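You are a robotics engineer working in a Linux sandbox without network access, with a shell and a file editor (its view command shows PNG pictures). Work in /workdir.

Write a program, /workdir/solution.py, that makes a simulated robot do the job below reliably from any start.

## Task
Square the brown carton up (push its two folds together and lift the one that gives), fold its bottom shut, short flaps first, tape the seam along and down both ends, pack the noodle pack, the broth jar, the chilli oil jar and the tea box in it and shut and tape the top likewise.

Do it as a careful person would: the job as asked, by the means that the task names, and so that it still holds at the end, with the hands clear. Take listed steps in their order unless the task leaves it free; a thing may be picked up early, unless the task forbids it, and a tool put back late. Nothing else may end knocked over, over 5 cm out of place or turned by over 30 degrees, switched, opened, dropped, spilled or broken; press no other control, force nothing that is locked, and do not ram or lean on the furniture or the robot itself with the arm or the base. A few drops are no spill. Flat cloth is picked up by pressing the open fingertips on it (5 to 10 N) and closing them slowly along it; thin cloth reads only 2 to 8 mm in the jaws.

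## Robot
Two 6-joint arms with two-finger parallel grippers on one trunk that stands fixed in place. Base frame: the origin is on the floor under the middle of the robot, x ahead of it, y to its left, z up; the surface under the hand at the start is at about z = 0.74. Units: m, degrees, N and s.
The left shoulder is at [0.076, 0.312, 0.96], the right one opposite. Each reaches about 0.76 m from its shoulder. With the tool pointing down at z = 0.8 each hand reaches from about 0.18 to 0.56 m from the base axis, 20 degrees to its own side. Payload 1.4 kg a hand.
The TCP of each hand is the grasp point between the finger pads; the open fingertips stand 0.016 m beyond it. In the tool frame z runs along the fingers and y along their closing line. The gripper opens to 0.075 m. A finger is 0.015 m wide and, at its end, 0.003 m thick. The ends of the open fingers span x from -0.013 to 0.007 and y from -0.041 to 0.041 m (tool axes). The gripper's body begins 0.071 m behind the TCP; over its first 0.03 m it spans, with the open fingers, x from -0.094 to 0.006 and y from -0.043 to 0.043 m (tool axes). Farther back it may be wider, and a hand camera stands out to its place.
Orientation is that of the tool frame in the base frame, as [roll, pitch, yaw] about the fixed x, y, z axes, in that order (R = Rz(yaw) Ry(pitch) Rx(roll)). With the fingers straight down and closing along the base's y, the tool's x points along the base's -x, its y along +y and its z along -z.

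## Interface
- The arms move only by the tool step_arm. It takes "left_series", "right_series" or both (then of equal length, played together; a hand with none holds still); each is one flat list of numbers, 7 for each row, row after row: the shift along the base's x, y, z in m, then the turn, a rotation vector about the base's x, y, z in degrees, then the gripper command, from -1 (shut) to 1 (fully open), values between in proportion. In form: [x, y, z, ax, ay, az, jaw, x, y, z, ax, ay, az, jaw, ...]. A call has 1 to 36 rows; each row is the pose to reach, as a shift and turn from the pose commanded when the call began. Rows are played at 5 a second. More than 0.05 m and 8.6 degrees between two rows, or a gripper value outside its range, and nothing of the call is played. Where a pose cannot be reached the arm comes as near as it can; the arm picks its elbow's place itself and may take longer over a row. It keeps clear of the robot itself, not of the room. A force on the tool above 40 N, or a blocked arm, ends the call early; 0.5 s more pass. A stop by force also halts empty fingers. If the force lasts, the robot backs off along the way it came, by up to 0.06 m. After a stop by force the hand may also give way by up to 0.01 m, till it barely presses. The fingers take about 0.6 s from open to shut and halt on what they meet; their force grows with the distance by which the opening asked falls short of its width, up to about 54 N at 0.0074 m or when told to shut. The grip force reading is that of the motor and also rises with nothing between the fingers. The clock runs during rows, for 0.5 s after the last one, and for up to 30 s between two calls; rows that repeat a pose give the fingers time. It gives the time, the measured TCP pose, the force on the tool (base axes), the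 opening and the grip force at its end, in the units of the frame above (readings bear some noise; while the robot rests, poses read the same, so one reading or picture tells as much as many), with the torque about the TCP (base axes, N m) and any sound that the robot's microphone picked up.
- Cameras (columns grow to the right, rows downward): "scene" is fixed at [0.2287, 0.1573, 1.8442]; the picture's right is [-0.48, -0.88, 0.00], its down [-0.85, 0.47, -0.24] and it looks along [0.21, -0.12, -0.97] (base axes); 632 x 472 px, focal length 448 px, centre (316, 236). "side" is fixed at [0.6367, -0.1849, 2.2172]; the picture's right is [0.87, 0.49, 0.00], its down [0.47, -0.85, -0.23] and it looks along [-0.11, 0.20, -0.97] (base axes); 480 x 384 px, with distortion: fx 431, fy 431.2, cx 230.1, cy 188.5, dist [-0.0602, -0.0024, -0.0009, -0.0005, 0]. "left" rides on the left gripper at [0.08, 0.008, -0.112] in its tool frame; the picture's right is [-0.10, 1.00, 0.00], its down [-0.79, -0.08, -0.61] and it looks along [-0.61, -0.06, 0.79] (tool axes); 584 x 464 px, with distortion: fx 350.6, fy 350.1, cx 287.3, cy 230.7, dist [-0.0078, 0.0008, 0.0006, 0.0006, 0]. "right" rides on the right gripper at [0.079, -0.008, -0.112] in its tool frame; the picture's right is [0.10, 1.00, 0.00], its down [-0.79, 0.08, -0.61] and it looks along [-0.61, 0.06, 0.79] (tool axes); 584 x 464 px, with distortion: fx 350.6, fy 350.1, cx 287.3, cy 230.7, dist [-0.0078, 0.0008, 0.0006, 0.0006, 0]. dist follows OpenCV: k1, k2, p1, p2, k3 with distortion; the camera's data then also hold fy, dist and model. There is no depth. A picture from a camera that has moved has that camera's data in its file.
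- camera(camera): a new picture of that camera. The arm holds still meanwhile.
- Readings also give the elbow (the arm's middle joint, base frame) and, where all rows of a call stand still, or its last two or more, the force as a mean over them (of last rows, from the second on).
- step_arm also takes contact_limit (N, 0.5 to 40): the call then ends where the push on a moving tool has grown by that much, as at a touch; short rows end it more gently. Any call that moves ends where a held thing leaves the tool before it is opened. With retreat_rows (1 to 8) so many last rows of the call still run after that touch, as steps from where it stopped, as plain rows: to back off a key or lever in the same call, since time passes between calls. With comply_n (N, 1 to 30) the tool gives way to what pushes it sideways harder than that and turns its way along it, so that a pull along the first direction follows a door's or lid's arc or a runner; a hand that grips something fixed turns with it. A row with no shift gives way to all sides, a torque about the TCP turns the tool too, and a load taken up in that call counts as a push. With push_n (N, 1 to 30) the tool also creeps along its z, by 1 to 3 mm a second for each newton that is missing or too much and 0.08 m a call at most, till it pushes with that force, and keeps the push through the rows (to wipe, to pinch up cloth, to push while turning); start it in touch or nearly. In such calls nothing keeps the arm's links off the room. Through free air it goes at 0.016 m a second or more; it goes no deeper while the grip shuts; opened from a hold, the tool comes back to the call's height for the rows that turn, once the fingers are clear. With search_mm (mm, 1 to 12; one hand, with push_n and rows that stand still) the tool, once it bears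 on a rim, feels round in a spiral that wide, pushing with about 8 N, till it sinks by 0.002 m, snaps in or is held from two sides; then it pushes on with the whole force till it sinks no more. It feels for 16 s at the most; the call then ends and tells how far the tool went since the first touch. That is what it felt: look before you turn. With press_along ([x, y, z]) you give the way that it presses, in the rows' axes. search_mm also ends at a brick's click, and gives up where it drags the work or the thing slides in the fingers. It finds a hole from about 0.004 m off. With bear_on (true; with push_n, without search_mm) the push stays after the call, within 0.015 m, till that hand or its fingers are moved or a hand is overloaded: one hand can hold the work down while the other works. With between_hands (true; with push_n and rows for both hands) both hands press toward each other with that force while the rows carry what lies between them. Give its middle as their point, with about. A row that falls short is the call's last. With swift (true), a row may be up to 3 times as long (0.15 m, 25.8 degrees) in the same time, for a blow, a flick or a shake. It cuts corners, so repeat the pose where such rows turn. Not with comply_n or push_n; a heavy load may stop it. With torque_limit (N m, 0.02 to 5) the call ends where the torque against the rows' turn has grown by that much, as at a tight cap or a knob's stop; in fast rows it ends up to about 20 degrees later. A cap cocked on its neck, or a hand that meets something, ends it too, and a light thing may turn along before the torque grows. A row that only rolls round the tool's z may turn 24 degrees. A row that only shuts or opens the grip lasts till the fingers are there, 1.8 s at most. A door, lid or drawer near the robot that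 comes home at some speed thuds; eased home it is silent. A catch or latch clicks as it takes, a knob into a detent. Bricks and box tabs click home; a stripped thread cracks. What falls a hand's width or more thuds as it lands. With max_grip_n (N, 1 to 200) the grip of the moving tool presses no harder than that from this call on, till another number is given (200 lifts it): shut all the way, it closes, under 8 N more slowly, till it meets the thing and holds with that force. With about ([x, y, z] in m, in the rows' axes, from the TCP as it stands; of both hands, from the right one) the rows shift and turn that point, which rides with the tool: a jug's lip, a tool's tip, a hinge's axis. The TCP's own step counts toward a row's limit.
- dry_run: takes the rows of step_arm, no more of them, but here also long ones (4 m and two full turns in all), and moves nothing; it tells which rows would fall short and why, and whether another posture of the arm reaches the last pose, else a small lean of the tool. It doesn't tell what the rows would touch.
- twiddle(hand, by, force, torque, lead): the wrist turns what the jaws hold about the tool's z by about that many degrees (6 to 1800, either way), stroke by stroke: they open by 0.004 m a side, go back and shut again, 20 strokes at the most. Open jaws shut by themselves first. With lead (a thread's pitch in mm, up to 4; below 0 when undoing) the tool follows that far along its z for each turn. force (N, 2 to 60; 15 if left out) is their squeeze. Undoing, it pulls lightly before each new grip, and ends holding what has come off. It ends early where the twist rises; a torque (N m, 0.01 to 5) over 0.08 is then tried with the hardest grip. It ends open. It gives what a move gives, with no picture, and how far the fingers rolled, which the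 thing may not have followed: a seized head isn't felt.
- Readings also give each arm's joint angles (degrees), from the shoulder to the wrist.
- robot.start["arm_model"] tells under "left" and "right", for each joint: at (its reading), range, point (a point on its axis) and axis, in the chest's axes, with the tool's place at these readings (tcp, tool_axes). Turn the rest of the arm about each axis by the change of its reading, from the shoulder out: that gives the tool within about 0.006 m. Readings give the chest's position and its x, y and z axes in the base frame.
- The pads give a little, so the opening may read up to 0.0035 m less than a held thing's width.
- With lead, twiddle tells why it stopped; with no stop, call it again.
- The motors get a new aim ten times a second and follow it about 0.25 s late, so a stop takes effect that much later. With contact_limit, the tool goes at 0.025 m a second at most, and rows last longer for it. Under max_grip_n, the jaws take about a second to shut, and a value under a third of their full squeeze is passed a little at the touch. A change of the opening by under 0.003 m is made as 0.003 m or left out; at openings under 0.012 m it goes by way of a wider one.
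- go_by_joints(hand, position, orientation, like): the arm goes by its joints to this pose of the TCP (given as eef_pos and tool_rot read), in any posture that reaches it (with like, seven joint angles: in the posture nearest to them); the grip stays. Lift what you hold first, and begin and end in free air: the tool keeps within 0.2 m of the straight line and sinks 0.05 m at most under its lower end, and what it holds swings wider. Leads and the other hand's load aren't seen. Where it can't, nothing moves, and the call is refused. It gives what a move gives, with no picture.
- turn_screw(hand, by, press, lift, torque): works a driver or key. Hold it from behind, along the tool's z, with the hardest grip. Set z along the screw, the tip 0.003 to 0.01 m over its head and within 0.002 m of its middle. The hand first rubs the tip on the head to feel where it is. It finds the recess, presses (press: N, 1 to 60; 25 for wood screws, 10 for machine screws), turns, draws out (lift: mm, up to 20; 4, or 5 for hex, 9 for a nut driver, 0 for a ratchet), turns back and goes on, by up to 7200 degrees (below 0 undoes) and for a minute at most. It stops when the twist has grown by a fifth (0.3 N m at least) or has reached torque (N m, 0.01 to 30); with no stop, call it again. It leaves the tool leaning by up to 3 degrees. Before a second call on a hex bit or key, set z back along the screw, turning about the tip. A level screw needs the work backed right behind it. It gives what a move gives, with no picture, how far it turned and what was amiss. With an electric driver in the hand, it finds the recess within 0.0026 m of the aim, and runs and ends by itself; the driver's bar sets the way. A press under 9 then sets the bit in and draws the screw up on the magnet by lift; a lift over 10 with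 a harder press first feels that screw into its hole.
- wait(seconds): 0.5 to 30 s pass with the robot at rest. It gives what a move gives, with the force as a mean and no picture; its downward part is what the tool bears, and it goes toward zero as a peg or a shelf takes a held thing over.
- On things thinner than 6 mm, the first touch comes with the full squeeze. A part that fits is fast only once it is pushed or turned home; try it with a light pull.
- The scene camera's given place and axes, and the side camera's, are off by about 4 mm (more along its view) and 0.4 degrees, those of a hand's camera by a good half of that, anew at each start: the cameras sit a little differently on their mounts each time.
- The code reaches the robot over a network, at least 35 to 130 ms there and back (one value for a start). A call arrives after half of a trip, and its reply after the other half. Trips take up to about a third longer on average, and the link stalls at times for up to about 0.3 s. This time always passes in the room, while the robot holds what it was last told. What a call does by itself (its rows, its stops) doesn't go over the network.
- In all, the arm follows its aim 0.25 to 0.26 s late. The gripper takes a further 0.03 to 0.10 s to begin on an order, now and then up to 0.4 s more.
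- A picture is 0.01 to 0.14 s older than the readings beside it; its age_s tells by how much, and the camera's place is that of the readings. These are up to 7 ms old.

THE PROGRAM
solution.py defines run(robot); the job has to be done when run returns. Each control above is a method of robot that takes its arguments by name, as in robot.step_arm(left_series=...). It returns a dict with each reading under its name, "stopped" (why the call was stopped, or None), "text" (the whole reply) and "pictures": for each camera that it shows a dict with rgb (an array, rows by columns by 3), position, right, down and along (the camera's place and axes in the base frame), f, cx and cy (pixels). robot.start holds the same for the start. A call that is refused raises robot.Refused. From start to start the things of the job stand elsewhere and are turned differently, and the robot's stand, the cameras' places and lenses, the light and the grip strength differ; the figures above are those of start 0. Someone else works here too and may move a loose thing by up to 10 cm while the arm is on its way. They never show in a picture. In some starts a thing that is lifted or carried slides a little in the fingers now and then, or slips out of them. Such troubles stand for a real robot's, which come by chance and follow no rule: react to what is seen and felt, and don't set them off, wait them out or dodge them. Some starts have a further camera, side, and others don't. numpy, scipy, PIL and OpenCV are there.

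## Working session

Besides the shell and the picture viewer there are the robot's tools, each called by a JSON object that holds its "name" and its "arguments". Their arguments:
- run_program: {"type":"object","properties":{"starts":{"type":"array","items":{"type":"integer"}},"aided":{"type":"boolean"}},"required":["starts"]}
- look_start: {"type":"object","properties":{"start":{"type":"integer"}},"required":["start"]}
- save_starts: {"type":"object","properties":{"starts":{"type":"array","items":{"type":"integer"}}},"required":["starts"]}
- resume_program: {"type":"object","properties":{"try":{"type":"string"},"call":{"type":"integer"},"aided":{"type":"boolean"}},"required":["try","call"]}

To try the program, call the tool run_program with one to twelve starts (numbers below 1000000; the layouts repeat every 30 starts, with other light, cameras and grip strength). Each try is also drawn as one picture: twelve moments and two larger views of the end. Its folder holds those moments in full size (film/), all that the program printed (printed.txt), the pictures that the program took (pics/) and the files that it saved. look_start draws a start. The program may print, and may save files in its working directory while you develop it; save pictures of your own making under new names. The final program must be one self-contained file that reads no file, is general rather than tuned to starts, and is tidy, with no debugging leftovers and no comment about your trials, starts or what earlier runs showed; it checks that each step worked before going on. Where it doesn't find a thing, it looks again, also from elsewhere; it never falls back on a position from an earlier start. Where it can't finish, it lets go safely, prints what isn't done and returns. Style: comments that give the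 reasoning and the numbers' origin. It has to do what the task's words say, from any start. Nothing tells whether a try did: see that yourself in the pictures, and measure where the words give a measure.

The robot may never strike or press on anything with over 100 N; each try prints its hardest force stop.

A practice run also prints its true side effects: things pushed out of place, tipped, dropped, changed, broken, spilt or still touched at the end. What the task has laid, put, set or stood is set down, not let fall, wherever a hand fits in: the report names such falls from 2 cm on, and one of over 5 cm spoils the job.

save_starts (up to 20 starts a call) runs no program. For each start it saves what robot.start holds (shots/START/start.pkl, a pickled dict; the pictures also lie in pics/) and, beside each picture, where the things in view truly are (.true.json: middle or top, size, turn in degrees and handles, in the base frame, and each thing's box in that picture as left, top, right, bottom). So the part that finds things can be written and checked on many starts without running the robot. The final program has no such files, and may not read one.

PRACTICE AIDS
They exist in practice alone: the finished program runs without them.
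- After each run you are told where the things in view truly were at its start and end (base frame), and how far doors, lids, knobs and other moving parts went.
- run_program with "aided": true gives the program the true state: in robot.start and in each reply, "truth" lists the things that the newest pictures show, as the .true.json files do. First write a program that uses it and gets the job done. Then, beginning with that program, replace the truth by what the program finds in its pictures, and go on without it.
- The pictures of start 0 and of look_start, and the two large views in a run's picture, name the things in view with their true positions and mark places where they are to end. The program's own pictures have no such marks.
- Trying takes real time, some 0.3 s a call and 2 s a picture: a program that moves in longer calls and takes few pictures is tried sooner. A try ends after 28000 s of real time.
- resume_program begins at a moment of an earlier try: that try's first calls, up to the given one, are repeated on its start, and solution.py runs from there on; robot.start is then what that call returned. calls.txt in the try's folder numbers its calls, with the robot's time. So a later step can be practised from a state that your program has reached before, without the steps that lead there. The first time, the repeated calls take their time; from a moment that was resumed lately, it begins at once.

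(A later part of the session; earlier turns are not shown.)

```bash
cd /workdir && cat src/b_motion.py src/e_plan.py
```

```text
# ---------------------------------------------------------------- moving


class Stuck(Exception):
    """A step cannot be done."""


class Lost(Stuck):
    """A thing is not where, or not as, it should be."""


class Slipped(Stuck):
    """A hand has lost what it held."""


class Hand:
    """One arm: where it is meant to be, and what is commanded to get it there.

    Joint angles are kept as the robot reads them, places as they truly are. The command leads
    the wanted angles by the friction's lag and by the bend that the wanted push needs, so a path
    is given as places and forces of a working point of the tool.
    """

    def __init__(self, rig, side):
        self.rig, self.side, self.sign = rig, side, SIDE[side]
        self.error = np.zeros(len(ARM_SPREAD))
        self.jaw = opening(self.width)
        self.point = TIP
        self.load = (0.0, TCP)      # the weight held, and where in the tool's axes it hangs
        self.held = None
        self.adopt()

    def adopt(self):
        """Take the measured pose as the commanded one, as the robot does after a stop."""
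        self.cmd, self.q = self.read, self.measured
        self.lead, self.sag, self.push = np.zeros(6), np.zeros(6), np.zeros(3)

    def droop(self, q):
        """Degrees by which the load bends the joints."""
        return np.degrees(self.load[0] * jacobian(self.side, q, self.load[1])[2] / SPRING)

    def pose(self, q):
        return true_pose(self.side, q, self.error, self.load)

    def solve(self, p, R):
        """Read joint angles that truly bring the TCP to a pose, or None."""
        back = turn(-self.error[9:12])
        base = mount(self.side)
        q = ik(self.side, base + back @ (p - base - self.error[6:9] / 1000), back @ R)
        return None if q is None else q - joint_error(self.side, q - self.error[:6], self.error, self.load)

    @property
    def read(self):
        r = self.rig.reading
        R = Rotation.from_euler('xyz', r[self.side + '_tool_rot'], degrees=True).as_matrix()
        return np.array(r[self.side + '_eef_pos'], float), R

    @property
    def measured(self):
        """Joint angles from the pose's reading, which is finer than their own."""
        q = ik(self.side, *self.read)
        return np.delete(self.rig.reading[self.side + '_joint angles'], 2) if q is None else q

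    @property
    def tcp(self):
        return self.pose(self.measured)

    @property
    def at(self):
        """Measured place of the working point."""
        p, R = self.tcp
        return p + R @ self.point

    @property
    def aim(self):
        """Wanted place of the working point."""
        p, R = self.pose(self.q)
        return p + R @ self.point

    @property
    def R(self):
        return self.pose(self.q)[1]

    @property
    def width(self):
        return self.rig.reading[self.side + '_width']

    @property
    def holds(self):
        """Whether the jaws, told to shut, are kept apart by something."""
        return self.width > 0.012

    @property
    def force(self):
        """What the working point pushes with, from how far it lags behind its command."""
        q = self.measured
        J = jacobian(self.side, q, self.point)
        bend = np.radians(ik(self.side, *self.cmd) - q - self.lead - self.droop(q))
        return np.linalg.solve(J / SPRING @ J.T, J @ bend)

    def joints(self, p, R):
        """Joint angles that bring the working point to p; at the edge of reach the tool leans."""
        q = self.solve(p - R @ self.point, R)
        if q is not None and (LIMITS[0] <= q).all() and (q <= LIMITS[1]).all():
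            return q

        def miss(q):
            there, axes = self.pose(q)
            return np.r_[5000 * (there + axes @ self.point - p), turn_of(axes @ R.T)]
        first = np.clip(self.q if q is None else q, LIMITS[0] + 0.1, LIMITS[1] - 0.1)
        fit = least_squares(miss, first, bounds=LIMITS, xtol=1e-5)
        if norm(fit.fun) > 40:
            raise Stuck(f'the {self.side} arm does not reach {np.round(p, 3)}')
        return fit.x

    def path(self, *stops):
        """A function of time giving (joints, push, jaw) along the stops, and its duration."""
        legs, q, p, R, push, jaw = [], self.q, self.aim, self.R, self.push, self.jaw
        for s in stops:
            if s.q is None:
                p1, R1 = p if s.p is None else s.p, R if s.R is None else s.R
                swing = None
            else:
                p1, R1 = self.pose(s.q)
                p1 = p1 + R1 @ self.point
                swing = (self.joints(p, R) if q is None else q, s.q)
            push1 = push if s.push is None else np.asarray(s.push, float)
            jaw = jaw if s.jaw is None else s.jaw
            rv = turn_of(R1 @ R.T)
            time = s.time or max(0.2, norm(p1 - p) / s.speed, norm(rv) / s.spin,
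                                 norm(push1 - push) / 15)
            legs.append((time, p, p1, R, rv, push, push1, jaw, swing))
            q, p, R, push = s.q, p1, R1, push1

        def sample(t):
            for leg in legs:
                if t <= leg[0] + 1e-6 or leg is legs[-1]:
                    break
                t -= leg[0]
            time, p0, p1, R0, rv, f0, f1, jaw, swing = leg
            k = min(1.0, t / time)
            if swing:
                q = swing[0] + k * (swing[1] - swing[0])
            else:
                q = self.joints(p0 + k * (p1 - p0), turn(k * rv) @ R0)
            return q, f0 + k * (f1 - f0), jaw
        return sample, sum(leg[0] for leg in legs)

    def command(self, q, push, lead, sag):
        J = jacobian(self.side, q, self.point)
        bend = J.T @ push / SPRING
        # With the tool 0.1 m behind its command at a light push, the robot takes the arm for blocked.
        most = max(0.088, 0.006 * norm(push))
        bend = np.degrees(bend) * most / max(most, norm(J @ bend))
        q = np.clip(q + bend + lead + sag, RANGE[:, 0] + 0.7, RANGE[:, 1] - 0.7)
        return fk(self.side, q)

    def rows(self, samples):
        """States (joints, push, jaw, lead, sag, commanded pose) for the samples of a path."""
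        out, last, lead = [], self.q, self.lead
        missing = self.sag - self.droop(self.q)         # a new load is taken up over a few rows
        for q, push, jaw in samples:
            lead = np.clip(lead + 4 * (q - last), -np.maximum(STICK, -lead), np.maximum(STICK, lead))
            missing = missing * max(0.0, 1 - 3 / (abs(missing).sum() + 1e-9))
            sag = self.droop(q) + missing
            out.append((q, push, jaw, lead, sag, self.command(q, push, lead, sag)))
            last = q
        return out

    def bridge(self, row):
        """Rows that lead from where a stop has left the arm to a row of its path."""
        self.cmd = p, R = self.read
        shift, twist = row[-1][0] - p, turn_of(row[-1][1] @ R.T)
        return [(*row[:-1], (p + k * shift, turn(k * twist) @ R)) for k in np.linspace(0, 1, 7)[1:-1]]

    def go(self, *stops, **how):
        return self.rig.go({self: stops}, **how)


class To:
    """A stop on a path: a pose, or joint angles to swing to; what is left out stays as it was."""

    def __init__(self, p=None, R=None, push=None, jaw=None, speed=0.15, spin=35, time=None, q=None):
        self.p, self.R, self.push, self.jaw, self.q = p, R, push, jaw, q
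        self.speed, self.spin, self.time = speed, spin, time


def opening(width):
    """The jaw command for an opening in m."""
    return float(np.clip(width / 0.0375 - 1, -1, 1))


class Rig:
    """The robot with its two hands."""

    def __init__(self, robot):
        self.robot, self.reading = robot, robot.start
        self.hands = self.left, self.right = Hand(self, 'left'), Hand(self, 'right')
        self.heard = ''             # the replies to the last path, which name its sounds

    def go(self, paths, rest=0.2, **options):
        """Play the hands' paths together; False if the robot stopped them."""
        plans = {h: h.path(*stops) for h, stops in paths.items()}
        duration = max(t for _, t in plans.values())
        count = int(np.ceil(duration * 5 - 1e-6))
        for _ in range(8):
            times = duration * np.arange(1, count + 1) / count
            rows = {h: h.rows([f(t) for t in times]) for h, (f, _) in plans.items()}
            excess = max(self.longest_step(h, r) for h, r in rows.items())
            if excess <= 1:
                break
            count = int(np.ceil(count * min(excess * 1.05, 2)))
        else:
            raise Stuck('a path is too abrupt for the arm')
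        still = int(round(rest * 5))
        return self.play({h: r + r[-1:] * still for h, r in rows.items()}, **options)

    @staticmethod
    def longest_step(hand, rows):
        """The longest step between rows, as a share of what the robot takes (0.05 m, 8.6 degrees)."""
        poses = [hand.cmd] + [r[-1] for r in rows]
        return max(max(norm(b[0] - a[0]) / 0.048, norm(turn_of(b[1] @ a[1].T)) / 8.2)
                   for a, b in zip(poses, poses[1:]))

    def play(self, rows, **options):
        self.heard = ''
        while all(rows.values()):
            # A call's turns count from its start, so it must not turn by half a circle or more.
            count = min(36, *map(len, rows.values()))
            while any(norm(turn_of(row[-1][1] @ h.cmd[1].T)) > 150 for h, r in rows.items() for row in r[:count]):
                count -= 1
            series = {}
            for h, r in rows.items():
                p0, R0 = h.cmd
                series[h.side + '_series'] = [float(x) for _, _, jaw, _, _, (p, R) in r[:count]
                                              for x in (*(p - p0), *turn_of(R @ R0.T), jaw)]
                h.q, h.push, h.jaw, h.lead, h.sag, h.cmd = r[count - 1]
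            self.reading = self.robot.step_arm(**series, **options)
            self.heard += self.reading['text']
            stop = self.reading['stopped'] or ''
            false_alarm = any(f'({h.side} hand): the held thing left' in stop and not h.held for h in rows)
            if false_alarm:
                # The robot takes card that was between open fingers for a load: go on from there.
                count = min(count, int(re.search(r'row (\d+)', stop)[1])) - 1
                rows = {h: r[:count] + h.bridge(r[count]) + r[count:] for h, r in rows.items()}
            elif stop or 'out of reach' in self.reading['text']:
                for h in rows:
                    h.adopt() if stop else self.retake(h)
                return False
            rows = {h: r[count:] for h, r in rows.items()}
        return True

    def retake(self, hand):
        """After a row fell short the commanded pose is not known, so the measured one is ordered."""
        hand.adopt()
        with contextlib.suppress(self.robot.Refused):
            self.reading = self.robot.go_by_joints(
                hand=hand.side, position=list(self.reading[hand.side + '_eef_pos']),
                orientation=list(self.reading[hand.side + '_tool_rot']), like=list(self.reading[hand.side + '_joint angles']))

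    def settle(self, *hands, within=0.002, tries=3):
        """In free air: nudge each joint that friction left short until the point is in place."""
        for _ in range(tries):
            rows = {}
            for h in hands:
                if norm(h.at - h.aim) > within:
                    miss = h.q - h.measured
                    same_way = miss * h.lead > 0
                    lead = np.where(same_way, h.lead + miss, np.sign(miss) * STICK * 0.9)
                    lead = np.clip(np.where(abs(miss) > 0.12, lead, h.lead), -3, 3)
                    rows[h] = [(h.q, h.push, h.jaw, lead, h.sag, h.command(h.q, h.push, lead, h.sag))] * 2
            if not rows or not self.play(rows):
                return

    def insist(self):
        """Both hands slide something: they push on sideways until their points are in place."""
        for _ in range(3):
            misses = np.array([level(h.aim - h.at) for h in self.hands])
            # How far apart they are is up to the thing.
            between = unit(level(self.left.at - self.right.at))
            misses -= np.outer((0.5, -0.5), (misses[0] - misses[1]) @ between * between)
            if np.linalg.norm(misses, axis=1).max() < 0.005:
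                return
            # Sideways the arms give by 7 mm a newton.
            self.go({h: [To(push=h.push + miss / 0.007, time=0.4)] for h, miss in zip(self.hands, misses)}, rest=0.4)

    def wait(self, seconds):
        self.reading = self.robot.wait(seconds=seconds)


# ---------------------------------------------------------------- keeping clear


class Solid:
    """A convex obstacle."""

    def __init__(self, corners):
        self.planes = np.unique(np.round(ConvexHull(corners).equations, 6), axis=0)
        self.low, self.high = corners.min(0), corners.max(0)

    def gap(self, points, radii):
        return float((self.heights(points).max(1) - radii).min())

    def heights(self, points):
        return points @ self.planes[:, :3].T + self.planes[:, 3]

    def hides(self, points, eye):
        """For each point, whether the line from it to an eye passes through the solid."""
        here, there = self.heights(points), self.heights(eye)
        cuts = here / (here - there + 1e-12)
        return np.where(here > there, cuts, 0).max(-1).clip(0) < np.where(here < there, cuts, 1).min(-1)


# The robot's own stand, pole and shoulders, which it refuses to come near.
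STAND = [Solid(part) for part in (block((-0.3, 0.17), (-0.45, 0.45), (0.6, 0.865)), drum(-0.04, 0, (0.8, 2), 0.09),
                                  drum(0.06, 0.3, (0.8, 1.02), 0.13), drum(0.06, -0.3, (0.8, 1.02), 0.13))]
HAND_DOTS = {}


def body(hand, q, width):
    """Balls that cover the arm from the elbow on, the hand, and what it holds."""
    step = int(round(width / 0.005))
    if step not in HAND_DOTS:
        HAND_DOTS[step] = dots(gripper(step * 0.005), 0.02)
    points = HAND_DOTS[step]
    if hand.held:
        points = np.vstack([points, placed([hand.held.dots], *hand.held.grip)[0]])
    p, R = hand.pose(q)
    centres, radii = limbs(hand.side, q + hand.error[:6])
    return np.vstack([centres[6:], p + points @ R.T]), np.r_[radii[6:], np.zeros(len(points))]


class Room:
    """What one arm has to keep clear of."""

    # From things and from the other arm; and from the table enough to pass over a packet or a
    # jar, in case someone has moved one.
    MARGIN = vec(0.02, 0.05, 0.085)

    def __init__(self, hand, parts, other, sides, back):
        # Beyond the things stands the leaflet, leaning back, and there may be walls at the sides.
        bounds = [np.vstack([block((back, 1.5), (-1, 1), (TABLE,)), block((back + 0.12, 1.5), (-1, 1), (1.04,))]),
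                  block((-1, 2), (-2, sides[0] + 0.015), (0, 2)), block((-1, 2), (sides[1] - 0.015, 2), (0, 2))]
        self.hand, self.solids = hand, STAND + [Solid(p) for p in bounds + parts]
        self.margin = np.r_[np.full(len(self.solids), self.MARGIN[0]), self.MARGIN[1],
                            0.03 if hand.held else self.MARGIN[2]]                  # a load goes low
        self.other = None if other is None else body(other, other.q, other.width)

    def all_gaps(self, q, width):
        """Clearances from each solid, from the other arm and from the table, up to 0.1 m."""
        points, radii = body(self.hand, q, width)
        low, high = points.min(0) - 0.1, points.max(0) + 0.1
        things = [s.gap(points, radii) if (s.low < high).all() and (s.high > low).all() else 0.1 for s in self.solids]
        arm = 0.1
        if self.other and abs(np.median(self.other[0][:, 1]) - np.median(points[:, 1])) < 0.6:
            arm = (cdist(points[::2], self.other[0][::2]) - radii[::2, None] - self.other[1][::2]).min()
        return np.minimum(np.r_[things, arm, (points[:, 2] - radii).min() - TABLE], 0.1)

    def gaps(self, q, width):
        """Clearances from the nearest solid, from the other arm and from the table."""
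        gaps = self.all_gaps(q, width)
        return np.r_[gaps[:-2].min(), gaps[-2:]]

    def route(self, start, goal, width):
        """The shortest clear route by way of poses above, behind or beside the straight one, or None."""
        hand, ends = self.hand, [(q, self.all_gaps(q, width)) for q in (start, goal)]

        @functools.cache
        def clear(a, b, care):
            """Whether a swing keeps a share of the margins; near the ends, as much as these have."""
            steps = np.linspace(a, b, int(stride(vec(*a), vec(*b)) / 0.025) + 2)[:0:-1]
            for q in (q for first in range(4) for q in steps[first::4]):
                need = np.minimum.reduce([care * self.margin] + [gaps + 0.1 * care * stride(q, end) for end, gaps in ends])
                if (self.all_gaps(q, width) < need - 0.004).any():
                    return False
            return True

        def ways_out(q):
            p, R = hand.pose(q)
            side = hand.sign * Y
            shifts = [0.06 * Z, 0.13 * Z, 0.22 * Z, -0.07 * R[:, 2], 0.1 * (Z - R[:, 2]), 0.08 * (Z + side),
                      0.08 * (Z - side), 0.08 * (Z - X), 0.16 * Z + 0.1 * (side - X)]
            found = [hand.solve(p + shift, R) for shift in shifts]
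            # Where the tool cannot keep its direction, the shoulder alone lifts it.
            found += [q - vec(0, 15, 0, 0, 0, 0), q - vec(0, 25, 10, 0, 0, 0)]
            return [[]] + [[w] for w in found if slack(w) > 3]
        choices = ways_out(start), ways_out((start + goal) / 2) + [[resting(hand)]], ways_out(goal)
        routes = [[start] + out + middle + into + [goal] for out, middle, into in itertools.product(*choices)]
        routes.sort(key=lambda r: sum(stride(a, b) + 0.03 for a, b in zip(r, r[1:])))
        return next((r[1:] for care in (1, 0.5) for r in routes
                     if all(clear(tuple(a), tuple(b), care) for a, b in zip(r, r[1:]))), None)


def stride(a, b):
    """About how far the hand goes between two sets of joint angles (each with its lever in m)."""
    return norm(np.radians(b - a) * vec(0.4, 0.4, 0.35, 0.25, 0.18, 0.12))


def resting(hand):
    """Joint angles with the hand raised and aside, out of the cameras' way."""
    return ik(hand.side, vec(0.3, 0.39 * hand.sign, 1.03), Rz(20 * hand.sign) @ Ry(-10) @ DOWN)


def viewpoints(room, target, distances, count, rng):
    """Joint angles, clear of everything, from which the hand's camera sees a point from above."""
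    hand, found = room.hand, []
    # The fingers leave the view free from 4 to 37 degrees off their own direction.
    sight = tool(vec(-sind(22), 0, cosd(22)), X)
    for _ in range(60 * count):
        ray = unit(np.r_[rng.normal(size=2) * 0.6, -1])
        R = tool(ray, rng.normal(size=3)) @ sight.T
        q = hand.solve(target - rng.uniform(*distances) * ray - R @ vec(0.08, 0, -0.112), R)
        if ray[2] < -0.6 and slack(q) > 8 and (room.gaps(q, hand.width) >= Room.MARGIN + 0.01).all():
            found.append(q)
            if len(found) == count:
                break
    return found
```

```bash
cd /workdir && cat src/g_handle.py; cat dev/lib.py dev/gunslip.py dev/ed.py
```

```text
# ---------------------------------------------------------------- picking and placing

# The gun in its own axes: the roller, its centre of weight, and the handle just behind the roll.
ROLLER, GUN_WEIGHT, HANDLE = vec(0.141, -0.05, 0), vec(0.012, -0.005, 0.005), vec(-0.05, -0.0174, 0.004)


def compose(a, b):
    return a[0] + a[1] @ b[0], a[1] @ b[1]


def inverse(a):
    return -a[1].T @ a[0], a[1].T


class Grasp:
    """A pose of the TCP in a thing's axes, with the width between the jaws there."""

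    def __init__(self, p, R, width, spare=0.03):
        self.pose, self.width, self.open = (p, R), width, min(0.075, width + spare)


def grasps(thing):
    """The ways to take a thing by two of its sides, the steepest first."""
    if thing.name == 'tape gun':
        return [Grasp(HANDLE - back * X, tool(Ry(-tilt) @ -Z, side * X), 0.022) for back in (0, 0.025)
                for tilt in (10, 15, 25, 35, 42) for side in (-1, 1)]
    found = []
    for tilt in sorted(range(-165, 181, 15), key=abs) + [22, -22, 38, -38, 52, -52]:
        fingers = Ry(-tilt) @ -Z
        # The TCP goes 18 mm in from where the fingers' line enters the thing.
        depth = (thing.size / 2 / np.maximum(abs(fingers), 1e-6)).min() - 0.018
        found += [Grasp(-depth * fingers, tool(fingers, side * cross(fingers, Y)), thing.size[1]) for side in (1, -1)]
    # At the end of its reach the hand lies so flat that only a grip near the top keeps the camera up.
    edge = vec(-0.008 if not thing.period else 0.018 - thing.size[0] / 2, 0, thing.size[2] / 2 - 0.01)
    return found + [Grasp(edge, tool(Ry(-tilt) @ -Z, -X), thing.size[1]) for tilt in (45, 50, 55, 59, 62)]


def alike(thing, pose, askew=(0,)):
    """The poses in which a thing looks the same as in a given one, or is askew by some degrees."""
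    return [(pose[0], Rz(b) @ pose[1] @ Rz(a)) for a in np.arange(0, 360, thing.period or 10) for b in askew]


def ease(room, pose, grasp, touching=False):
    """Degrees of slack with which a hand takes a thing at a pose, comes and goes; 0 if it cannot."""
    p, R = compose(pose, grasp.pose)
    if R[2, 2] > -0.4 or abs(R[2, 1]) > 0.3:
        return 0
    joints = []
    for there in (p, p - 0.05 * R[:, 2], p + 0.03 * Z):
        joints.append(room.hand.solve(there, R))
        if slack(joints[-1]) < (4 if there is p else -4):
            return 0
    if not touching and any((room.gaps(q, grasp.open) < (0.008, 0.03, 0.005)).any() for q in joints[:2]):
        return 0
    return slack(joints[0])


def easiest(room, poses, grasp):
    return max(((ease(room, pose, grasp), pose) for pose in poses), key=lambda e: e[0])


def fits(scene, thing, pose):
    """Whether a thing would have 3 cm to spare all round at a pose."""
    points = placed([thing.dots], *pose)[0]
    return all(Solid(part).gap(points, 0) > 0.03 for part in scene.parts(thing))


def places(scene, thing, side, avoid=()):
    """Free upright poses on one side of the table, within the bounds that the stand leaves."""
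    solids = [Solid(p) for p in scene.parts(thing)]
    for x, y in itertools.product(np.arange(0.28, 0.68, 0.02), side * np.arange(0.2, 0.5, 0.02)):
        for yaw in np.arange(0, thing.period or 1, 10):
            pose = vec(x, y, TABLE + thing.size[2] / 2), Rz(yaw)
            points = placed([thing.dots], *pose)[0]
            low, high = points.min(0), points.max(0)
            if (low[0] > 0.245 and high[0] < 0.69 and low[1] > scene.sides[0] + 0.01 and high[1] < scene.sides[1] - 0.01
                    and all(s.gap(points, 0) > 0.003 for s in avoid)
                    and all(s.gap(points, 0) > 0.03 for s in solids if (s.low < high + 0.03).all() and (s.high > low - 0.03).all())):
                yield pose


def beyond(thing, pose=None):
    """The leaflet is at least this far, if a hand keeps to the robot's side of a thing."""
    return max(0.66, placed([thing.dots], *(pose or thing.pose()))[0][:, 0].max() + 0.03)


def plan_move(scene, hand, thing, goals, back=0):
    """For the first of some goals that can be reached: the pose taken, the grasp, the pose left."""
    room, starts = scene.room(hand, thing, back=max(back, beyond(thing))), []
    # Where no square grip is in reach, the shutting jaws turn a packet toward themselves.
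    for askew in [(0,)] + [(-a, a) for a in (10, 20, 28) if thing.period in (90, 180)]:
        starts = starts or [(grasp, pose) for grasp in grasps(thing)
                            for merit, pose in [easiest(room, alike(thing, thing.pose(), askew), grasp)] if merit]
    for goal in goals if starts else ():
        for grasp, start in starts:
            merit, end = easiest(room, alike(thing, goal), grasp)
            if merit:
                return start, grasp, end
    return None


def plan_staging(scene, hand, thing, wanted, near, area):
    """A move to a place outside an area and near a point, where the thing can be taken as wanted."""
    room = scene.room(hand, thing)
    spots = sorted(places(scene, thing, hand.sign, area), key=lambda pose: norm(pose[0][:2] - near))
    return plan_move(scene, hand, thing, (spot for spot in spots if not wanted
                                          or any(easiest(room, alike(thing, spot), g)[0] > 12 for g in wanted)))


def pick(scene, hand, thing, pose, grasp):
    """Take a thing and lift it; False if it has to be planned anew, because it was not there."""
    hand.point = TCP
    p, R = compose(pose, grasp.pose)
    scene.reach({hand: (p - 0.05 * R[:, 2], R)}, jaw=opening(0.075 if thing.size[1] < 0.06 else grasp.open),
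                back=beyond(thing))
    # A last look from close by tells where it is against the fingers, and whether it was moved.
    before, yaw = thing.centre, thing.yaw
    fit = scene.follow(thing, [scene.shoot(scene.cameras[hand.side], thing)], thing.spread)
    if fit.good:
        thing.state = fit.state
    elif norm(thing.missed - before) > 0.01:        # else it has been found here again since
        thing.missed = before
        scene.locate(thing)
    turned = wrap(thing.yaw - yaw, thing.period) if thing.period else 0
    if norm(thing.centre - before) > 0.015 or abs(turned) > 10:
        return False
    pose = thing.centre, Rz(turned) @ pose[1]
    p, R = compose(pose, grasp.pose)
    hand.go(To(p - 0.04 * R[:, 2], R, jaw=opening(grasp.open)), To(p, speed=0.08))
    scene.rig.settle(hand)
    # The gun needs the hardest grip against its overhang; packets and jars need little.
    hand.go(To(jaw=-1, time=1.0), rest=0.4, max_grip_n=200 if thing is scene.gun else 12)
    if not grasp.width - 0.012 < hand.width < grasp.width + 0.005:
        hand.go(To(jaw=opening(grasp.open), time=0.8), To(p - 0.05 * R[:, 2]))
        return False
    # Shutting centres the thing between the jaws.
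    centre, axes = compose(inverse(hand.tcp), pose)
    nominal = inverse(grasp.pose)
    thing.grip = vec(centre[0], nominal[0][1], centre[2]), nominal[1]
    hand.held, thing.home = thing, thing.home or pose
    hand.load = thing.weight, compose(thing.grip, (GUN_WEIGHT if thing is scene.gun else TCP, np.eye(3)))[0]
    hand.go(To(p + 0.03 * Z, speed=0.06))
    if not hand.holds:
        raise Slipped
    return True


def forget_load(hand):
    if hand.held:
        hand.held.grip = None
    hand.held, hand.load = None, (0.0, TCP)


def release(scene, hand, pose, width):
    """Set down what the hand holds, just below it, and open the jaws to a width."""
    thing, (p, R) = hand.held, compose(pose, inverse(hand.held.grip))
    hand.go(To(p + 0.006 * Z, R, speed=0.06), To(p, push=-1.5 * Z, speed=0.03), rest=0.4)
    if not hand.holds:
        raise Slipped
    thing.rest = np.eye(3)
    thing.put(pose[0], heading(pose[1][:, 0]))
    forget_load(hand)
    hand.go(To(hand.at, push=0 * Z, time=0.4), To(jaw=opening(width), time=0.6), rest=0.4)


def put_down(scene, hand, pose, grasp):
    hand.point = TCP
    p, R = compose(pose, inverse(hand.held.grip))
    scene.reach({hand: (p + 0.03 * Z, R)}, back=max(beyond(hand.held), beyond(hand.held, pose)))
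    release(scene, hand, pose, grasp.open)
    hand.go(To(p - 0.05 * R[:, 2] + 0.01 * Z, speed=0.1))


def put_aside(scene, hand, near, best=()):
    """Set what a hand holds down: at a best pose, out of the way near a point, or where it was taken."""
    thing = hand.held
    room, grasp = scene.room(hand, thing), Grasp(*inverse(thing.grip), hand.width)
    spots = [pose for pose in best if fits(scene, thing, pose)] + sorted(
        places(scene, thing, hand.sign, work_area(scene)), key=lambda pose: norm(pose[0][:2] - near))
    put_down(scene, hand, next((spot for spot in spots if ease(room, spot, grasp) > 8), thing.pose()), grasp)


def retrying(scene, hand, thing, step):
    """Repeat a step with a thing until it says that it is done; find the thing anew after a mishap."""
    for _ in range(8):
        try:
            if step():
                return
        except (Slipped, Lost):
            forget_load(hand)
            hand.point = TCP
            hand.go(To(hand.aim + 0.03 * Z, push=0 * Z, jaw=1))
            scene.rest(hand)
            scene.find([thing], [scene.shoot(c) for c in scene.fixed + [scene.cameras[hand.side]]], [hand])
    raise Stuck(f'the {thing.name} cannot be handled')


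def carry_out(scene, hand, thing, plan):
    start, grasp, end = plan
    if not pick(scene, hand, thing, start, grasp):
        return False
    put_down(scene, hand, end, grasp)
    return True


def plan_pick(scene, hand, thing, wanted):
    room = scene.room(hand, thing, back=beyond(thing))
    return next(((pose, grasp) for grasp in wanted
                 for merit, pose in [easiest(room, alike(thing, thing.pose()), grasp)] if merit), None)


def take(scene, hand, thing, wanted, near, area=()):
    """Get a thing into the hand in a wanted grasp, setting it down near a point first if need be."""
    plan = plan_pick(scene, hand, thing, wanted)
    if plan:
        return pick(scene, hand, thing, *plan)
    plan = plan_staging(scene, hand, thing, wanted, near, area)
    if not plan:
        raise Stuck(f'the {thing.name} is out of reach')
    carry_out(scene, hand, thing, plan)
    return False


def hand_for(scene, thing):
    """The packets stand on the left, the jars and the gun on the right."""
    return scene.left if thing.period in (90, 180) else scene.right


def work_area(scene):
    """Where carton and hands will go: squared and turned over, swung round, taped, and pulled in."""
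    carton, heights = scene.carton, (0.6, 0.9)
    area = [block((0.18, 0.56), (-0.365, 0.365), heights), drum(*FLAT_AT[:2], heights, 0.47),
            drum(0.6, -0.125, heights, 0.2), drum(*TAPE_AT[:2], heights, 0.34)]
    if carton.state[SHEAR] < 20:
        corners = np.vstack(carton.parts()) - carton.centre
        area.append(np.vstack([level(c, z) + 1.1 * corners for c in (carton.centre, FLAT_AT) for z in heights]))
    return [Solid(part) for part in area]


def packing_grasps(thing):
    """From above and shallow, so that the hand fits into the carton: (tilt, off the middle, depth)."""
    tilt, off, depth = {'noodle pack': (-3, 0.018, 0.004), 'broth jar': (10, 0, 0.015),
                        'chilli oil jar': (11, 0, 0.01), 'tea box': (12, 0, 0.01)}[thing.name]
    return [Grasp(vec(off, 0, thing.size[2] / 2 - depth), tool(Ry(-tilt) @ -Z, -X), thing.size[1])]


def plan_aside(scene, thing, area):
    hand = hand_for(scene, thing)
    if thing is scene.gun:
        return plan_staging(scene, hand, thing, [], vec(0.42, -0.45), area)
    # Best is a place near the robot, from which it can later be taken from straight above.
    near = vec(0.3, 0.45 * hand.sign)
    return (plan_staging(scene, hand, thing, packing_grasps(thing), near, area)
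            or plan_staging(scene, hand, thing, [], near, area))


def clear_away(scene):
    """Move the things that stand where the carton will be worked on to the sides."""
    area = work_area(scene)

    def in_the_way(thing):
        return any(s.gap(placed([thing.dots], *thing.pose())[0], 0) < -0.008 for s in area)
    for _ in range(12):
        things = sorted((t for t in scene.goods if t in scene.known and in_the_way(t)), key=lambda t: t.centre[0])
        things = [scene.gun] * in_the_way(scene.gun) + things
        if not things:
            return
        thing = next((t for t in things if plan_aside(scene, t, area)), None)
        if not thing:
            raise Stuck(f'there is no room for the {things[0].name}')

        def step():
            plan = plan_aside(scene, thing, area)
            return not plan or carry_out(scene, hand_for(scene, thing), thing, plan)
        retrying(scene, hand_for(scene, thing), thing, step)
    raise Stuck('the table cannot be cleared')


import glob,pickle,json,sys,time
for _f in sorted(glob.glob('/workdir/src/[a-z]_*.py')): exec(compile(open(_f).read(),_f,'exec'))
np.set_printoptions(precision=3, suppress=True, linewidth=200)
class Fake:
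    def __init__(s,start): s.start=start
def shot(s):
    d=pickle.load(open(f'/workdir/shots/{s}/start.pkl','rb')); T={}
    for f in glob.glob(f'/workdir/shots/{s}/pics/*.true.json'):
        for t in json.load(open(f))['things']: T[t['name']]=t
    return d,T
def draw(v,rgb,things=(),k=1,reach=.004):
    im=cv2.resize((255*(rgb[:,:,::-1]/255.)**.7).astype(np.uint8),None,fx=k,fy=k,interpolation=cv2.INTER_CUBIC); h=cv2.resize(v.hidden,None,fx=k,fy=k,interpolation=0)>0; im[h]=im[h]*.7+(70,0,0)
    for t in things:
        for p in v.outline(t)[1]: cv2.circle(im,tuple(np.round((p+.5)*k-.5).astype(int).tolist()),1,(0,255,0),-1)
        for p in v.match(t,t.state,reach)[1]: im[int((p[1]+.5)*k),int((p[0]+.5)*k)]=(0,0,255)
    return im
def sheet(ims,c,name='m'):
    H=max(i.shape[0] for i in ims);W=max(i.shape[1] for i in ims)
    ims=[np.pad(i,((0,H-i.shape[0]),(0,W-i.shape[1]),(0,0))) for i in ims]
    while len(ims)%c: ims.append(ims[0]*0)
    cv2.imwrite(f'/workdir/dev/img/{name}.png',np.vstack([np.hstack(ims[i:i+c]) for i in range(0,len(ims),c)]))
_d=open('/workdir/src/dev.py').read(); exec(_d[_d.index('def freeze'):_d.index('def checkpoint')])
def logof(run): return pickle.load(open(glob.glob(f'/workdir/runs/{run}')[0]+'/log.pkl','rb'))
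def ckof(run,name):
    n,b,x=pickle.load(open(f'/workdir/runs/{run}/ck_{name}.pkl','rb')); return thaw(Fake({}),b)
def replay(run,n,cal=None):
    """scene as it was when picture n was taken, the view, the rgb and the truth"""
    e=[e for k,name,a,e in logof(run) if k==n][0]; f=glob.glob(f'/workdir/runs/{run}/c{n:04d}_*.jpg')[0]; name=f.split('_')[-1][:-4]
    sc=thaw(Fake({}),e['scene']); rgb=cv2.imread(f)[:,:,::-1]
    if cal:
        for k,c in sc.cameras.items(): c.error[:]=cal.cameras[k].error; c.white=cal.cameras[k].white
    c=sc.cameras[name]; v=View(c,sc.hands,c.joints(e['cam']) if c.hand else None).develop(rgb)
    return sc,v,rgb,{t['name']:t for t in e.get('truth',[])}
def pics(run): return [k for k,name,a,e in logof(run) if name=='camera']
def crop(v,im,t,r,K,size=230):
    r=int(v.scale(t.centre)*r); c=v.pixels(t.centre).astype(int)
    return cv2.resize(np.pad(im,((r*K,r*K),(r*K,r*K),(0,0)))[c[1]*K:(c[1]+2*r)*K,c[0]*K:(c[0]+2*r)*K],(size,size),interpolation=cv2.INTER_AREA)
# pitch of the gun against the modelled grip, call by call
exec(open('/workdir/dev/lib.py').read())
for run in sys.argv[1:]:
    sc=None; o=''; last=None
    for n,name,k,e in logof(run):
        if name=='camera': sc=thaw(Fake({}),e['scene']); continue
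        T={t['name']:t for t in e.get('truth',[])}; g=T.get('red tape gun')
        if not sc or not g or not .016<e['right_width']<.025: last=None; continue
        sc.rig.reading={**sc.rig.reading,**e}; sc.right.load=(4.3,compose(inverse(TAPING_GRASP.pose),(GUN_WEIGHT,np.eye(3)))[0]); p,R=sc.right.tcp
        a=R.T@unit(vec(*g['centre'])-g['handles'][0]); c=R.T@(vec(*g['centre'])-p)
        s=f"{np.degrees(np.arctan2(-a[2],a[0])):.0f}"
        if last is None: o+=f"\n {n} F{e['right_grasp_force']:.0f}:"
        o+=f" {s}"+(f"({e['clock']-last:.0f}s)" if last and e['clock']-last>4 else ''); last=e['clock']
    print(run,o)
def sub(f,a,b):
    f='/workdir/src/'+f if '/' not in f else f
    s=open(f).read(); assert s.count(a)==1,(f,a,s.count(a)); open(f,'w').write(s.replace(a,b))
def cut(f,a,b,new):
    f='/workdir/src/'+f if '/' not in f else f
    s=open(f).read(); i=s.index(a); j=s.index(b,i+1) if b else len(s); open(f,'w').write(s[:i]+new+s[j:])
```

```bash
cd /workdir && cat src/f_scene.py; sed -n 1,186p src/a_geom.py
```

```text
# ---------------------------------------------------------------- the scene


class Scene:
    """The things on the table, the cameras that find them, and the arms' ways between them."""

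    def __init__(self, robot):
        self.rig = Rig(robot)
        self.hands = self.left, self.right = self.rig.hands
        self.cameras = {name: Camera(name, picture, getattr(self.rig, name, None))
                        for name, picture in robot.start['pictures'].items()}
        self.fixed = [c for c in self.cameras.values() if not c.hand]
        self.carton, self.gun = Carton(), tape_gun()
        self.goods = [packet('noodle pack', (0.115, 0.05, 0.042), 'cream', 180, 0.8),
                      jar('broth jar', 0.052, 0.066, 'brown', 'gold', 1.2),
                      jar('chilli oil jar', 0.044, 0.058, 'red', 'black', 0.9),
                      packet('tea box', (0.048, 0.048, 0.06), 'green', 90, 0.5)]
        self.known = []             # the things whose place is known
        self.sides = [-0.55, 0.55]  # no wall is nearer than the robot's stand needs
        self.rng = np.random.default_rng(0)

    def parts(self, *but):
        return [p for t in self.known if t not in but and t.grip is None for p in t.parts()]

    def other(self, hand):
        return self.right if hand is self.left else self.left

    def room(self, hand, *but, alone=False, back=0.66):
        return Room(hand, self.parts(*but), None if alone else self.other(hand), self.sides, back)

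    def note(self, thing, state):
        """Take in where a thing was found. The table reaches on beyond it."""
        thing.state = state
        self.known += [] if thing in self.known else [thing]
        y = np.vstack(thing.parts())[:, 1]
        self.sides = [min(self.sides[0], y.min() - 0.07), max(self.sides[1], y.max() + 0.07)]

    # ---- travelling

    def travel(self, goals, jaw=None, but=(), **options):
        """Swing hands through free air to joint angles, together if they keep to their sides."""
        def stops(hand, route):
            widths = [] if jaw is None else [To(jaw=jaw, time=0.2)]
            # The arm cuts corners, so it halts at each.
            return widths + [s for q in route for s in (To(q=q, speed=0.22, spin=60), To(q=q, time=0.2))]

        def plan(hand, alone=False):
            width = max(hand.width, 0 if jaw is None else (jaw + 1) * 0.0375)
            return self.room(hand, *but, alone=alone, **options).route(hand.q, goals[hand], width)

        def inmost(hand, route):
            swept = [q for a, b in zip([hand.q] + route, route) for q in np.linspace(a, b, 5)]
            return min((hand.sign * p[:, 1] - r).min() for p, r in (body(hand, q, hand.width) for q in swept))
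        for _ in range(2 * len(goals)):
            routes = {h: plan(h, True) for h in goals} if len(goals) == 2 else {}
            if not routes or None in routes.values() or sum(inmost(h, r) for h, r in routes.items()) < 0.05:
                routes = next(({h: r} for h, r in ((h, plan(h)) for h in goals) if r), None)
            if not routes:
                raise Stuck(f'there is no clear way for the {next(iter(goals)).side} arm')
            starts = {h: h.q for h in routes}
            done = self.rig.go({h: stops(h, r) for h, r in routes.items()})
            if any(h.held and not h.holds for h in routes):
                raise Slipped
            if done:
                goals = {h: q for h, q in goals.items() if h not in routes}
            elif self.rig.reading['stopped']:
                self.rig.go({h: [To(q=h.q + (q - h.q) * min(1, 0.04 / (stride(q, h.q) + 1e-6)))] for h, q in starts.items()})
                break
            if not goals:
                return
        raise Stuck('something is in the way of an arm')

    def reach(self, poses, **options):
        """Bring hands' working points to poses through free air."""
        self.travel({h: h.joints(*pose) for h, pose in poses.items()}, **options)
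        self.rig.settle(*poses)

    def rest(self, *hands, **options):
        self.travel({h: resting(h) for h in hands or self.hands}, **options)

    # ---- looking

    def shoot(self, camera, thing=None):
        picture = self.rig.robot.camera(camera=camera.name)['pictures'][camera.name]
        view = View(camera, self.hands, camera.joints(picture) if camera.hand else None)
        view.hide(self.parts())
        view.develop(picture['rgb'])
        view.hide(self.parts(thing))
        return view

    def glance(self, thing, count=2):
        """Pictures from the cameras that should show the most of a thing's outline."""
        shares = {}
        for camera in self.cameras.values():
            view = View(camera, self.hands)
            view.hide(self.parts(thing))
            shares[camera] = view.worth(thing)
        best = sorted(shares, key=shares.get, reverse=True)[:count]
        return [self.shoot(c, thing) for c in best if c is best[0] or shares[c] > 0.3 * shares[best[0]]]

    def peek(self, hand, target, thing, distances, merit=None):
        """A picture of a place from a hand's camera that is brought there, or None."""
        options = viewpoints(self.room(hand), target, distances, 60 if merit else 12, self.rng)
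        camera = self.cameras[hand.side]
        for q in sorted(options, key=lambda q: stride(q, hand.q) - (merit(View(camera, self.hands, q)) if merit else 0))[:4]:
            try:
                self.travel({hand: q})
            except Stuck:
                continue
            return self.shoot(camera, thing)
        return None

    def sight(self, rows, share):
        """Colours and their names at rows of points on or in the carton, for the rows that show from above.

        If no camera shows a share of them, the hands make way, and then one of them goes and looks.
        """
        solids, middle = [Solid(part) for part in self.carton.parts()], rows.mean((0, 1))

        def seen(view):
            return np.array([unit(view.eye - middle)[2] > 0.85 and all(map(view.shows, row))
                             and not any(s.hides(row, view.eye).any() for s in solids) for row in rows])

        def merit(view):
            return 9 * seen(view).mean() + unit(view.eye - middle)[2]
        for again in (False, True):
            if again:
                self.rest()
            best = max((View(camera, self.hands) for camera in self.cameras.values()), key=merit)
            if seen(best).mean() >= share:
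                view = self.shoot(best.camera, self.carton)
                break
        else:
            view = self.peek(self.left, middle, self.carton, (0.28, 0.42), merit)
            self.rest(self.left)
            if not view or not seen(view).any():
                raise Stuck('no camera shows the carton from above')
        columns, lines = np.moveaxis(np.round(view.pixels(rows[seen(view)])).astype(int), -1, 0)
        note('sight', view.camera.name, seen(view).mean())
        return cv2.blur(view.colour, (3, 3))[lines, columns], view.names[lines, columns]

    def follow(self, thing, views, spread):
        """The best fit at a thing's last place or within the 10 cm that someone may move it."""
        fit = Fit(thing, views, thing.state, spread)
        if fit.good and fit.support > 0.8:
            return fit
        yaws = thing.yaw + np.arange(-45, 46, 7.5) if thing.period else [0]
        score, state = search(thing, views, thing.state, 0.13, yaws)
        moved = Fit(thing, views, state, spread)
        return moved if score > 0.2 and moved.good and (moved.count > fit.count or not fit.good) else fit

    def discover(self, thing, views):
        """The best fit of a thing anywhere on the table, or None."""
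        best, merit = None, 0.15
        for view in views:
            view.hide(self.parts(thing))
        for place in blobs(thing, views, 5):
            state = np.r_[1000 * place, 0 if thing.state is None else thing.state[2:]]
            centre = thing.pose(state)[0]
            near = sorted((v for v in views if v.shows(centre)), key=lambda v: -v.worth(thing, state))[:3]
            if not near:
                continue
            _, state = search(thing, near, state, 0.02 + 0.4 * thing.size[0], np.arange(0, thing.period or 1, 15))
            score, state = search(thing, near, state, 0.03, state[2] + np.arange(-10, 11, 5) * bool(thing.period))
            if score > merit:
                fit = Fit(thing, near, state, thing.spread)
                if fit.good and score * fit.support > merit:
                    best, merit = fit, score * fit.support
        return best

    def locate(self, thing, spread=None, free=()):
        """See where a thing is now; if need be, the free hands go and look. Gives the fit."""
        spread = thing.spread if spread is None else spread
        views = self.glance(thing)
        for attempt in range(6):
            fit = self.follow(thing, views, spread)
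            # A small part of its outline may be taken for the wrong edges.
            if fit.good and (not free or attempt > 1 or sum(v.outline(thing, fit.state)[2] for v in views) > 0.55):
                thing.state = fit.state
                return fit
            if not free or attempt == 5:
                break
            if attempt == 0:
                self.rest(*free)
                views = self.glance(thing)
                continue
            hand = sorted(free, key=lambda h: -h.sign * thing.centre[1])[(attempt - 1) // 2 % len(free)]
            view = self.peek(hand, thing.centre, thing, (0.26 + thing.size[0] / 2, 0.45), lambda v: v.outline(thing)[2])
            self.rest(hand)
            views = ([view] if view else []) + [self.shoot(c, thing) for c in self.fixed]
        raise Lost(f'the {thing.name} is not to be seen')

    def find(self, things, views, free):
        """Look for things all over the table: in given views, then with the free hands' cameras."""
        places = [vec(x, y, TABLE) for x, y in ((0.5, -0.38), (0.5, 0.33), (0.48, 0), (0.68, -0.2),
                                                (0.68, 0.2), (0.33, -0.3), (0.33, 0.3), (0.55, -0.5))]
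        self.known = [t for t in self.known if t not in things]
        while True:
            for thing in things:
                fit = thing not in self.known and self.discover(thing, views)
                if fit:
                    self.note(thing, fit.state)
            missing = [t.name for t in things if t not in self.known]
            if not missing:
                return
            if not places:
                raise Stuck('not found: ' + ', '.join(missing))
            place = min(places, key=lambda p: sum(v.shows(p) for v in views))
            places = [p for p in places if p is not place]
            view = self.peek(max(free, key=lambda h: h.sign * place[1]), place, None, (0.35, 0.5))
            views = views + [self.shoot(c) for c in self.fixed[:1]] + ([view] if view else [])

    def review(self):
        """See whether someone has moved any of the loose things that are in view."""
        views = [self.shoot(c) for c in self.fixed]
        for thing in (t for t in self.known if t is not self.carton):
            for view in views:
                view.hide(self.parts(thing))
            if max(view.outline(thing)[2] for view in views) > 0.6:
                fit = self.follow(thing, views, thing.spread)
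                if fit.good and norm(fit.state[:2] - thing.state[:2]) > 10:
                    thing.state = fit.state

    def survey(self):
        """Find the flat carton, calibrate arms and cameras on it, then find the other things."""
        carton = self.carton
        self.rest(jaw=1)
        for _ in range(3):
            views = [self.shoot(c) for c in self.fixed]
            self.find([carton], views, self.hands)
            self.orient(views)
            for thing in [self.gun] + self.goods:       # known things are left out of its outline
                fit = thing not in self.known and self.discover(thing, views)
                if fit:
                    self.note(thing, fit.state)
            for view in views:
                view.hide(self.parts(carton))
            before = Fit(carton, views, carton.state, carton.spread)
            for hand in self.hands:
                views += self.circle(hand)
            after = self.follow(carton, [self.shoot(c, carton) for c in self.fixed], carton.spread)
            if before.good and norm(after.state[:3] - before.state[:3]) > 4:
                continue                                # someone moved it meanwhile
            shares = calibrate(carton, views)
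            if np.median(shares) > 0.6:
                self.orient(views)
                self.find([self.gun] + self.goods, views + [self.shoot(c) for c in self.fixed], self.hands)
                return
        raise Stuck('the cameras do not agree on where the carton is')

    def circle(self, hand, count=8):
        """Pictures of the carton from arm postures that differ as much as they can."""
        options = np.array(viewpoints(self.room(hand), self.carton.centre, (0.3, 0.5), 150, self.rng))
        chosen, views = [hand.q], []
        for _ in range(count):
            apart = cdist(options / options.std(0), np.array(chosen) / options.std(0)).min(1)
            chosen.append(options[apart.argmax()])
        chosen = chosen[1:]
        while chosen:
            q = chosen.pop(int(np.argmin([stride(q, hand.q) for q in chosen])))
            try:
                self.travel({hand: q})
            except Stuck:
                continue
            views.append(self.shoot(self.cameras[hand.side], self.carton))
        self.rest(hand)
        return views

    def orient(self, views):
        """The flat carton's outline fits either way round; the dark slots between its flaps tell."""
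        def darkness(state):
            p, R = self.carton.pose(state)
            # The upper layer is a short wall and then a long one; its slots lie between them.
            slots = block(((SHORT - LONG) / 2,), np.r_[-0.105:-0.05:12j, 0.05:0.105:12j], (CARD,))
            depths = []
            for view in views:
                at = view.pixels(p + (slots[:, None] + np.linspace(-0.016, 0.016, 17)[:, None] * X) @ R.T)
                columns, rows = np.moveaxis(np.round(at[view.inside(at).all(1)]).astype(int), -1, 0)
                light = view.colour[rows, columns, 2][(view.hidden[rows, columns] == 0).all(1)]
                depths += list(np.median(light, 1) - light.min(1))
            return np.mean(depths) if depths else 0
        self.carton.state = max((self.carton.state + np.r_[0, 0, a, np.zeros(9)] for a in (0, 180)), key=darkness)
        self.carton.state[2] = wrap(self.carton.yaw + 90) - 90


import contextlib
import functools
import itertools
import re

import cv2
import numpy as np
from scipy.optimize import least_squares
from scipy.spatial import ConvexHull
from scipy.spatial.distance import cdist
from scipy.spatial.transform import Rotation

# ---------------------------------------------------------------- geometry

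X, Y, Z = np.eye(3)
SIDE = {'left': 1.0, 'right': -1.0}


def vec(*a):
    return np.array(a, float)


def norm(v):
    return float(np.linalg.norm(v))


def unit(v):
    return np.asarray(v, float) / norm(v)


def cross(a, b):
    return np.array([a[1] * b[2] - a[2] * b[1], a[2] * b[0] - a[0] * b[2], a[0] * b[1] - a[1] * b[0]])


def level(p, z=0.0):
    """The point above or below p at height z."""
    return vec(p[0], p[1], z)


def turn(v):
    """Rotation matrix of a rotation vector in degrees."""
    return cv2.Rodrigues(np.radians(np.asarray(v, float)))[0]


def turn_of(R):
    """Rotation vector, in degrees, of a rotation matrix."""
    return Rotation.from_matrix(R).as_rotvec(degrees=True)


def Rx(a):
    c, s = np.cos(np.radians(a)), np.sin(np.radians(a))
    return np.array([[1, 0, 0], [0, c, -s], [0, s, c]])


def Ry(a):
    c, s = np.cos(np.radians(a)), np.sin(np.radians(a))
    return np.array([[c, 0, s], [0, 1, 0], [-s, 0, c]])


def Rz(a):
    c, s = np.cos(np.radians(a)), np.sin(np.radians(a))
    return np.array([[c, -s, 0], [s, c, 0], [0, 0, 1]])


def sind(a):
    return np.sin(np.radians(a))


def cosd(a):
    return np.cos(np.radians(a))


def heading(v):
    return float(np.degrees(np.arctan2(v[1], v[0])))


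def wrap(a, period=360):
    return (a + period / 2) % period - period / 2


def tool(fingers, camera):
    """Tool axes with the fingers along one vector and the camera's side toward another."""
    z = unit(fingers)
    x = unit(np.asarray(camera, float) - np.dot(camera, z) * z)
    return np.column_stack([x, cross(z, x), z])


DOWN = tool(-Z, -X)

# ---------------------------------------------------------------- the arm

# Link lengths and ranges as robot.start['arm_model'] gives them, without its fixed third joint.
RANGE = vec([-148, 173], [-88, 118], [2, 175], [-88, 88], [2, 178], [-118, 118])
# Paths keep 2 degrees from the joints' ends, and the elbow from stretching out (13.8 degrees).
LIMITS = (np.maximum(RANGE[:, 0] + 2, vec(-180, -180, 24, -180, -180, -180)), RANGE[:, 1] - 2)
UPPER, FORE, FORE_RISE, WRIST = 0.264, 0.245, 0.06, 0.074
HAND = vec(0.044, 0, 0.1663)        # the TCP from the wrist's centre, tool axes
TIP = vec(0, 0, 0.016)              # the fingertips from the TCP
TCP = vec(0, 0, 0)
# The joints act as springs (N m/rad: reported force over the lag behind the command) and
# stick by dry friction (degrees of lag with which a joint comes to rest in free air).
SPRING = vec(80, 80, 80, 10, 10, 10)
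STICK = vec(0.3, 1.0, 0.75, 0.65, 0.7, 0.55)


def mount(side):
    return vec(0.06, 0.3 * SIDE[side], 0.96)


def links(side, q):
    """A point on each joint's axis, the axes, and the TCP's place and axes."""
    s = SIDE[side]
    R = Rz(-s * q[0])
    across = R[:, 1]
    shoulder = mount(side) + 0.02 * R[:, 0]
    R = R @ Ry(q[1])
    elbow = shoulder + UPPER * R[:, 2]
    R = R @ Ry(q[2] - 90)
    wrist = elbow + R @ (FORE, 0, FORE_RISE)
    R = R @ Ry(q[3])
    centre, yaw_axis = wrist + WRIST * R[:, 0], s * R[:, 2]
    R = R @ Rz(s * (q[4] - 90)) @ Rx(-s * q[5]) @ Ry(90)
    points = np.array([mount(side), shoulder, elbow, wrist, centre, centre])
    axes = np.array([-s * Z, across, across, across, yaw_axis, -s * R[:, 2]])
    return points, axes, centre + R @ HAND, R


def fk(side, q):
    return links(side, q)[2:]


def ik(side, p, R):
    """Joint angles for a TCP pose (elbow up), or None beyond the arm's length."""
    s = SIDE[side]
    centre = p - R @ HAND - mount(side)
    swing = heading(centre)
    M = Rz(-swing) @ R @ Ry(-90)
    pitch = np.degrees(np.arctan2(-M[2, 0], M[0, 0]))
    yaw = np.degrees(np.arcsin(np.clip(M[1, 0], -1, 1)))
    roll = np.degrees(np.arctan2(-M[1, 2], M[1, 1]))
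    r = np.hypot(centre[0], centre[1]) - 0.02 - WRIST * cosd(pitch)
    z = centre[2] + WRIST * sind(pitch)
    fore = np.hypot(FORE, FORE_RISE)
    c = (r * r + z * z - UPPER ** 2 - fore ** 2) / (2 * UPPER * fore)
    if abs(c) > 1:
        return None
    bend = np.arccos(c)
    q2 = np.degrees(np.arctan2(r, z) - np.arctan2(fore * np.sin(bend), UPPER + fore * c))
    q3 = np.degrees(bend + np.arctan2(FORE_RISE, FORE))
    return vec(-s * swing, q2, q3, wrap(pitch - q2 - q3 + 90), 90 + s * yaw, -s * roll)


def slack(q):
    """Degrees that joint angles keep from the joints' ends and from the stretched elbow."""
    if q is None:
        return -90.0
    return float(min((q - RANGE[:, 0]).min(), (RANGE[:, 1] - q).min(), q[2] - 22))


def jacobian(side, q, point):
    """How a point of the tool moves with each joint (m/rad)."""
    points, axes, p, R = links(side, q)
    return np.cross(axes, p + R @ point - points).T

# How far an arm may be off its readings (one standard deviation): the joints' zeros (degrees),
# the shoulder's place (mm) and tilt, the camera's place (mm) and tilt, and the wrist's flex.
ARM_SPREAD = vec(0.7, 0.7, 0.7, 3, 3, 3, 10, 4, 4, 0.5, 0.5, 0.5, 3, 3, 3, 0.3, 0.3, 0.3, 0.7)
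FLEX = 0.7                          # degrees for each N m on a wrist joint that no encoder sees
HAND_WEIGHT = (7.0, vec(-0.04, 0, -0.11))


def joint_error(side, q, error, load):
    """True joint angles less the read ones."""
    points, axes, p, R = links(side, q)
    lever = sum(weight * (p + R @ where - points[3:]) for weight, where in (HAND_WEIGHT, load))
    torque = lever[:, 0] * axes[3:, 1] - lever[:, 1] * axes[3:, 0]
    return error[:6] + np.concatenate([(0, 0, 0), (FLEX + error[18]) * torque])


def true_pose(side, q, error, load):
    """Where the TCP really is at read joint angles."""
    p, R = fk(side, q + joint_error(side, q, error, load))
    tilt = turn(error[9:12])
    return mount(side) + error[6:9] / 1000 + tilt @ (p - mount(side)), tilt @ R
```

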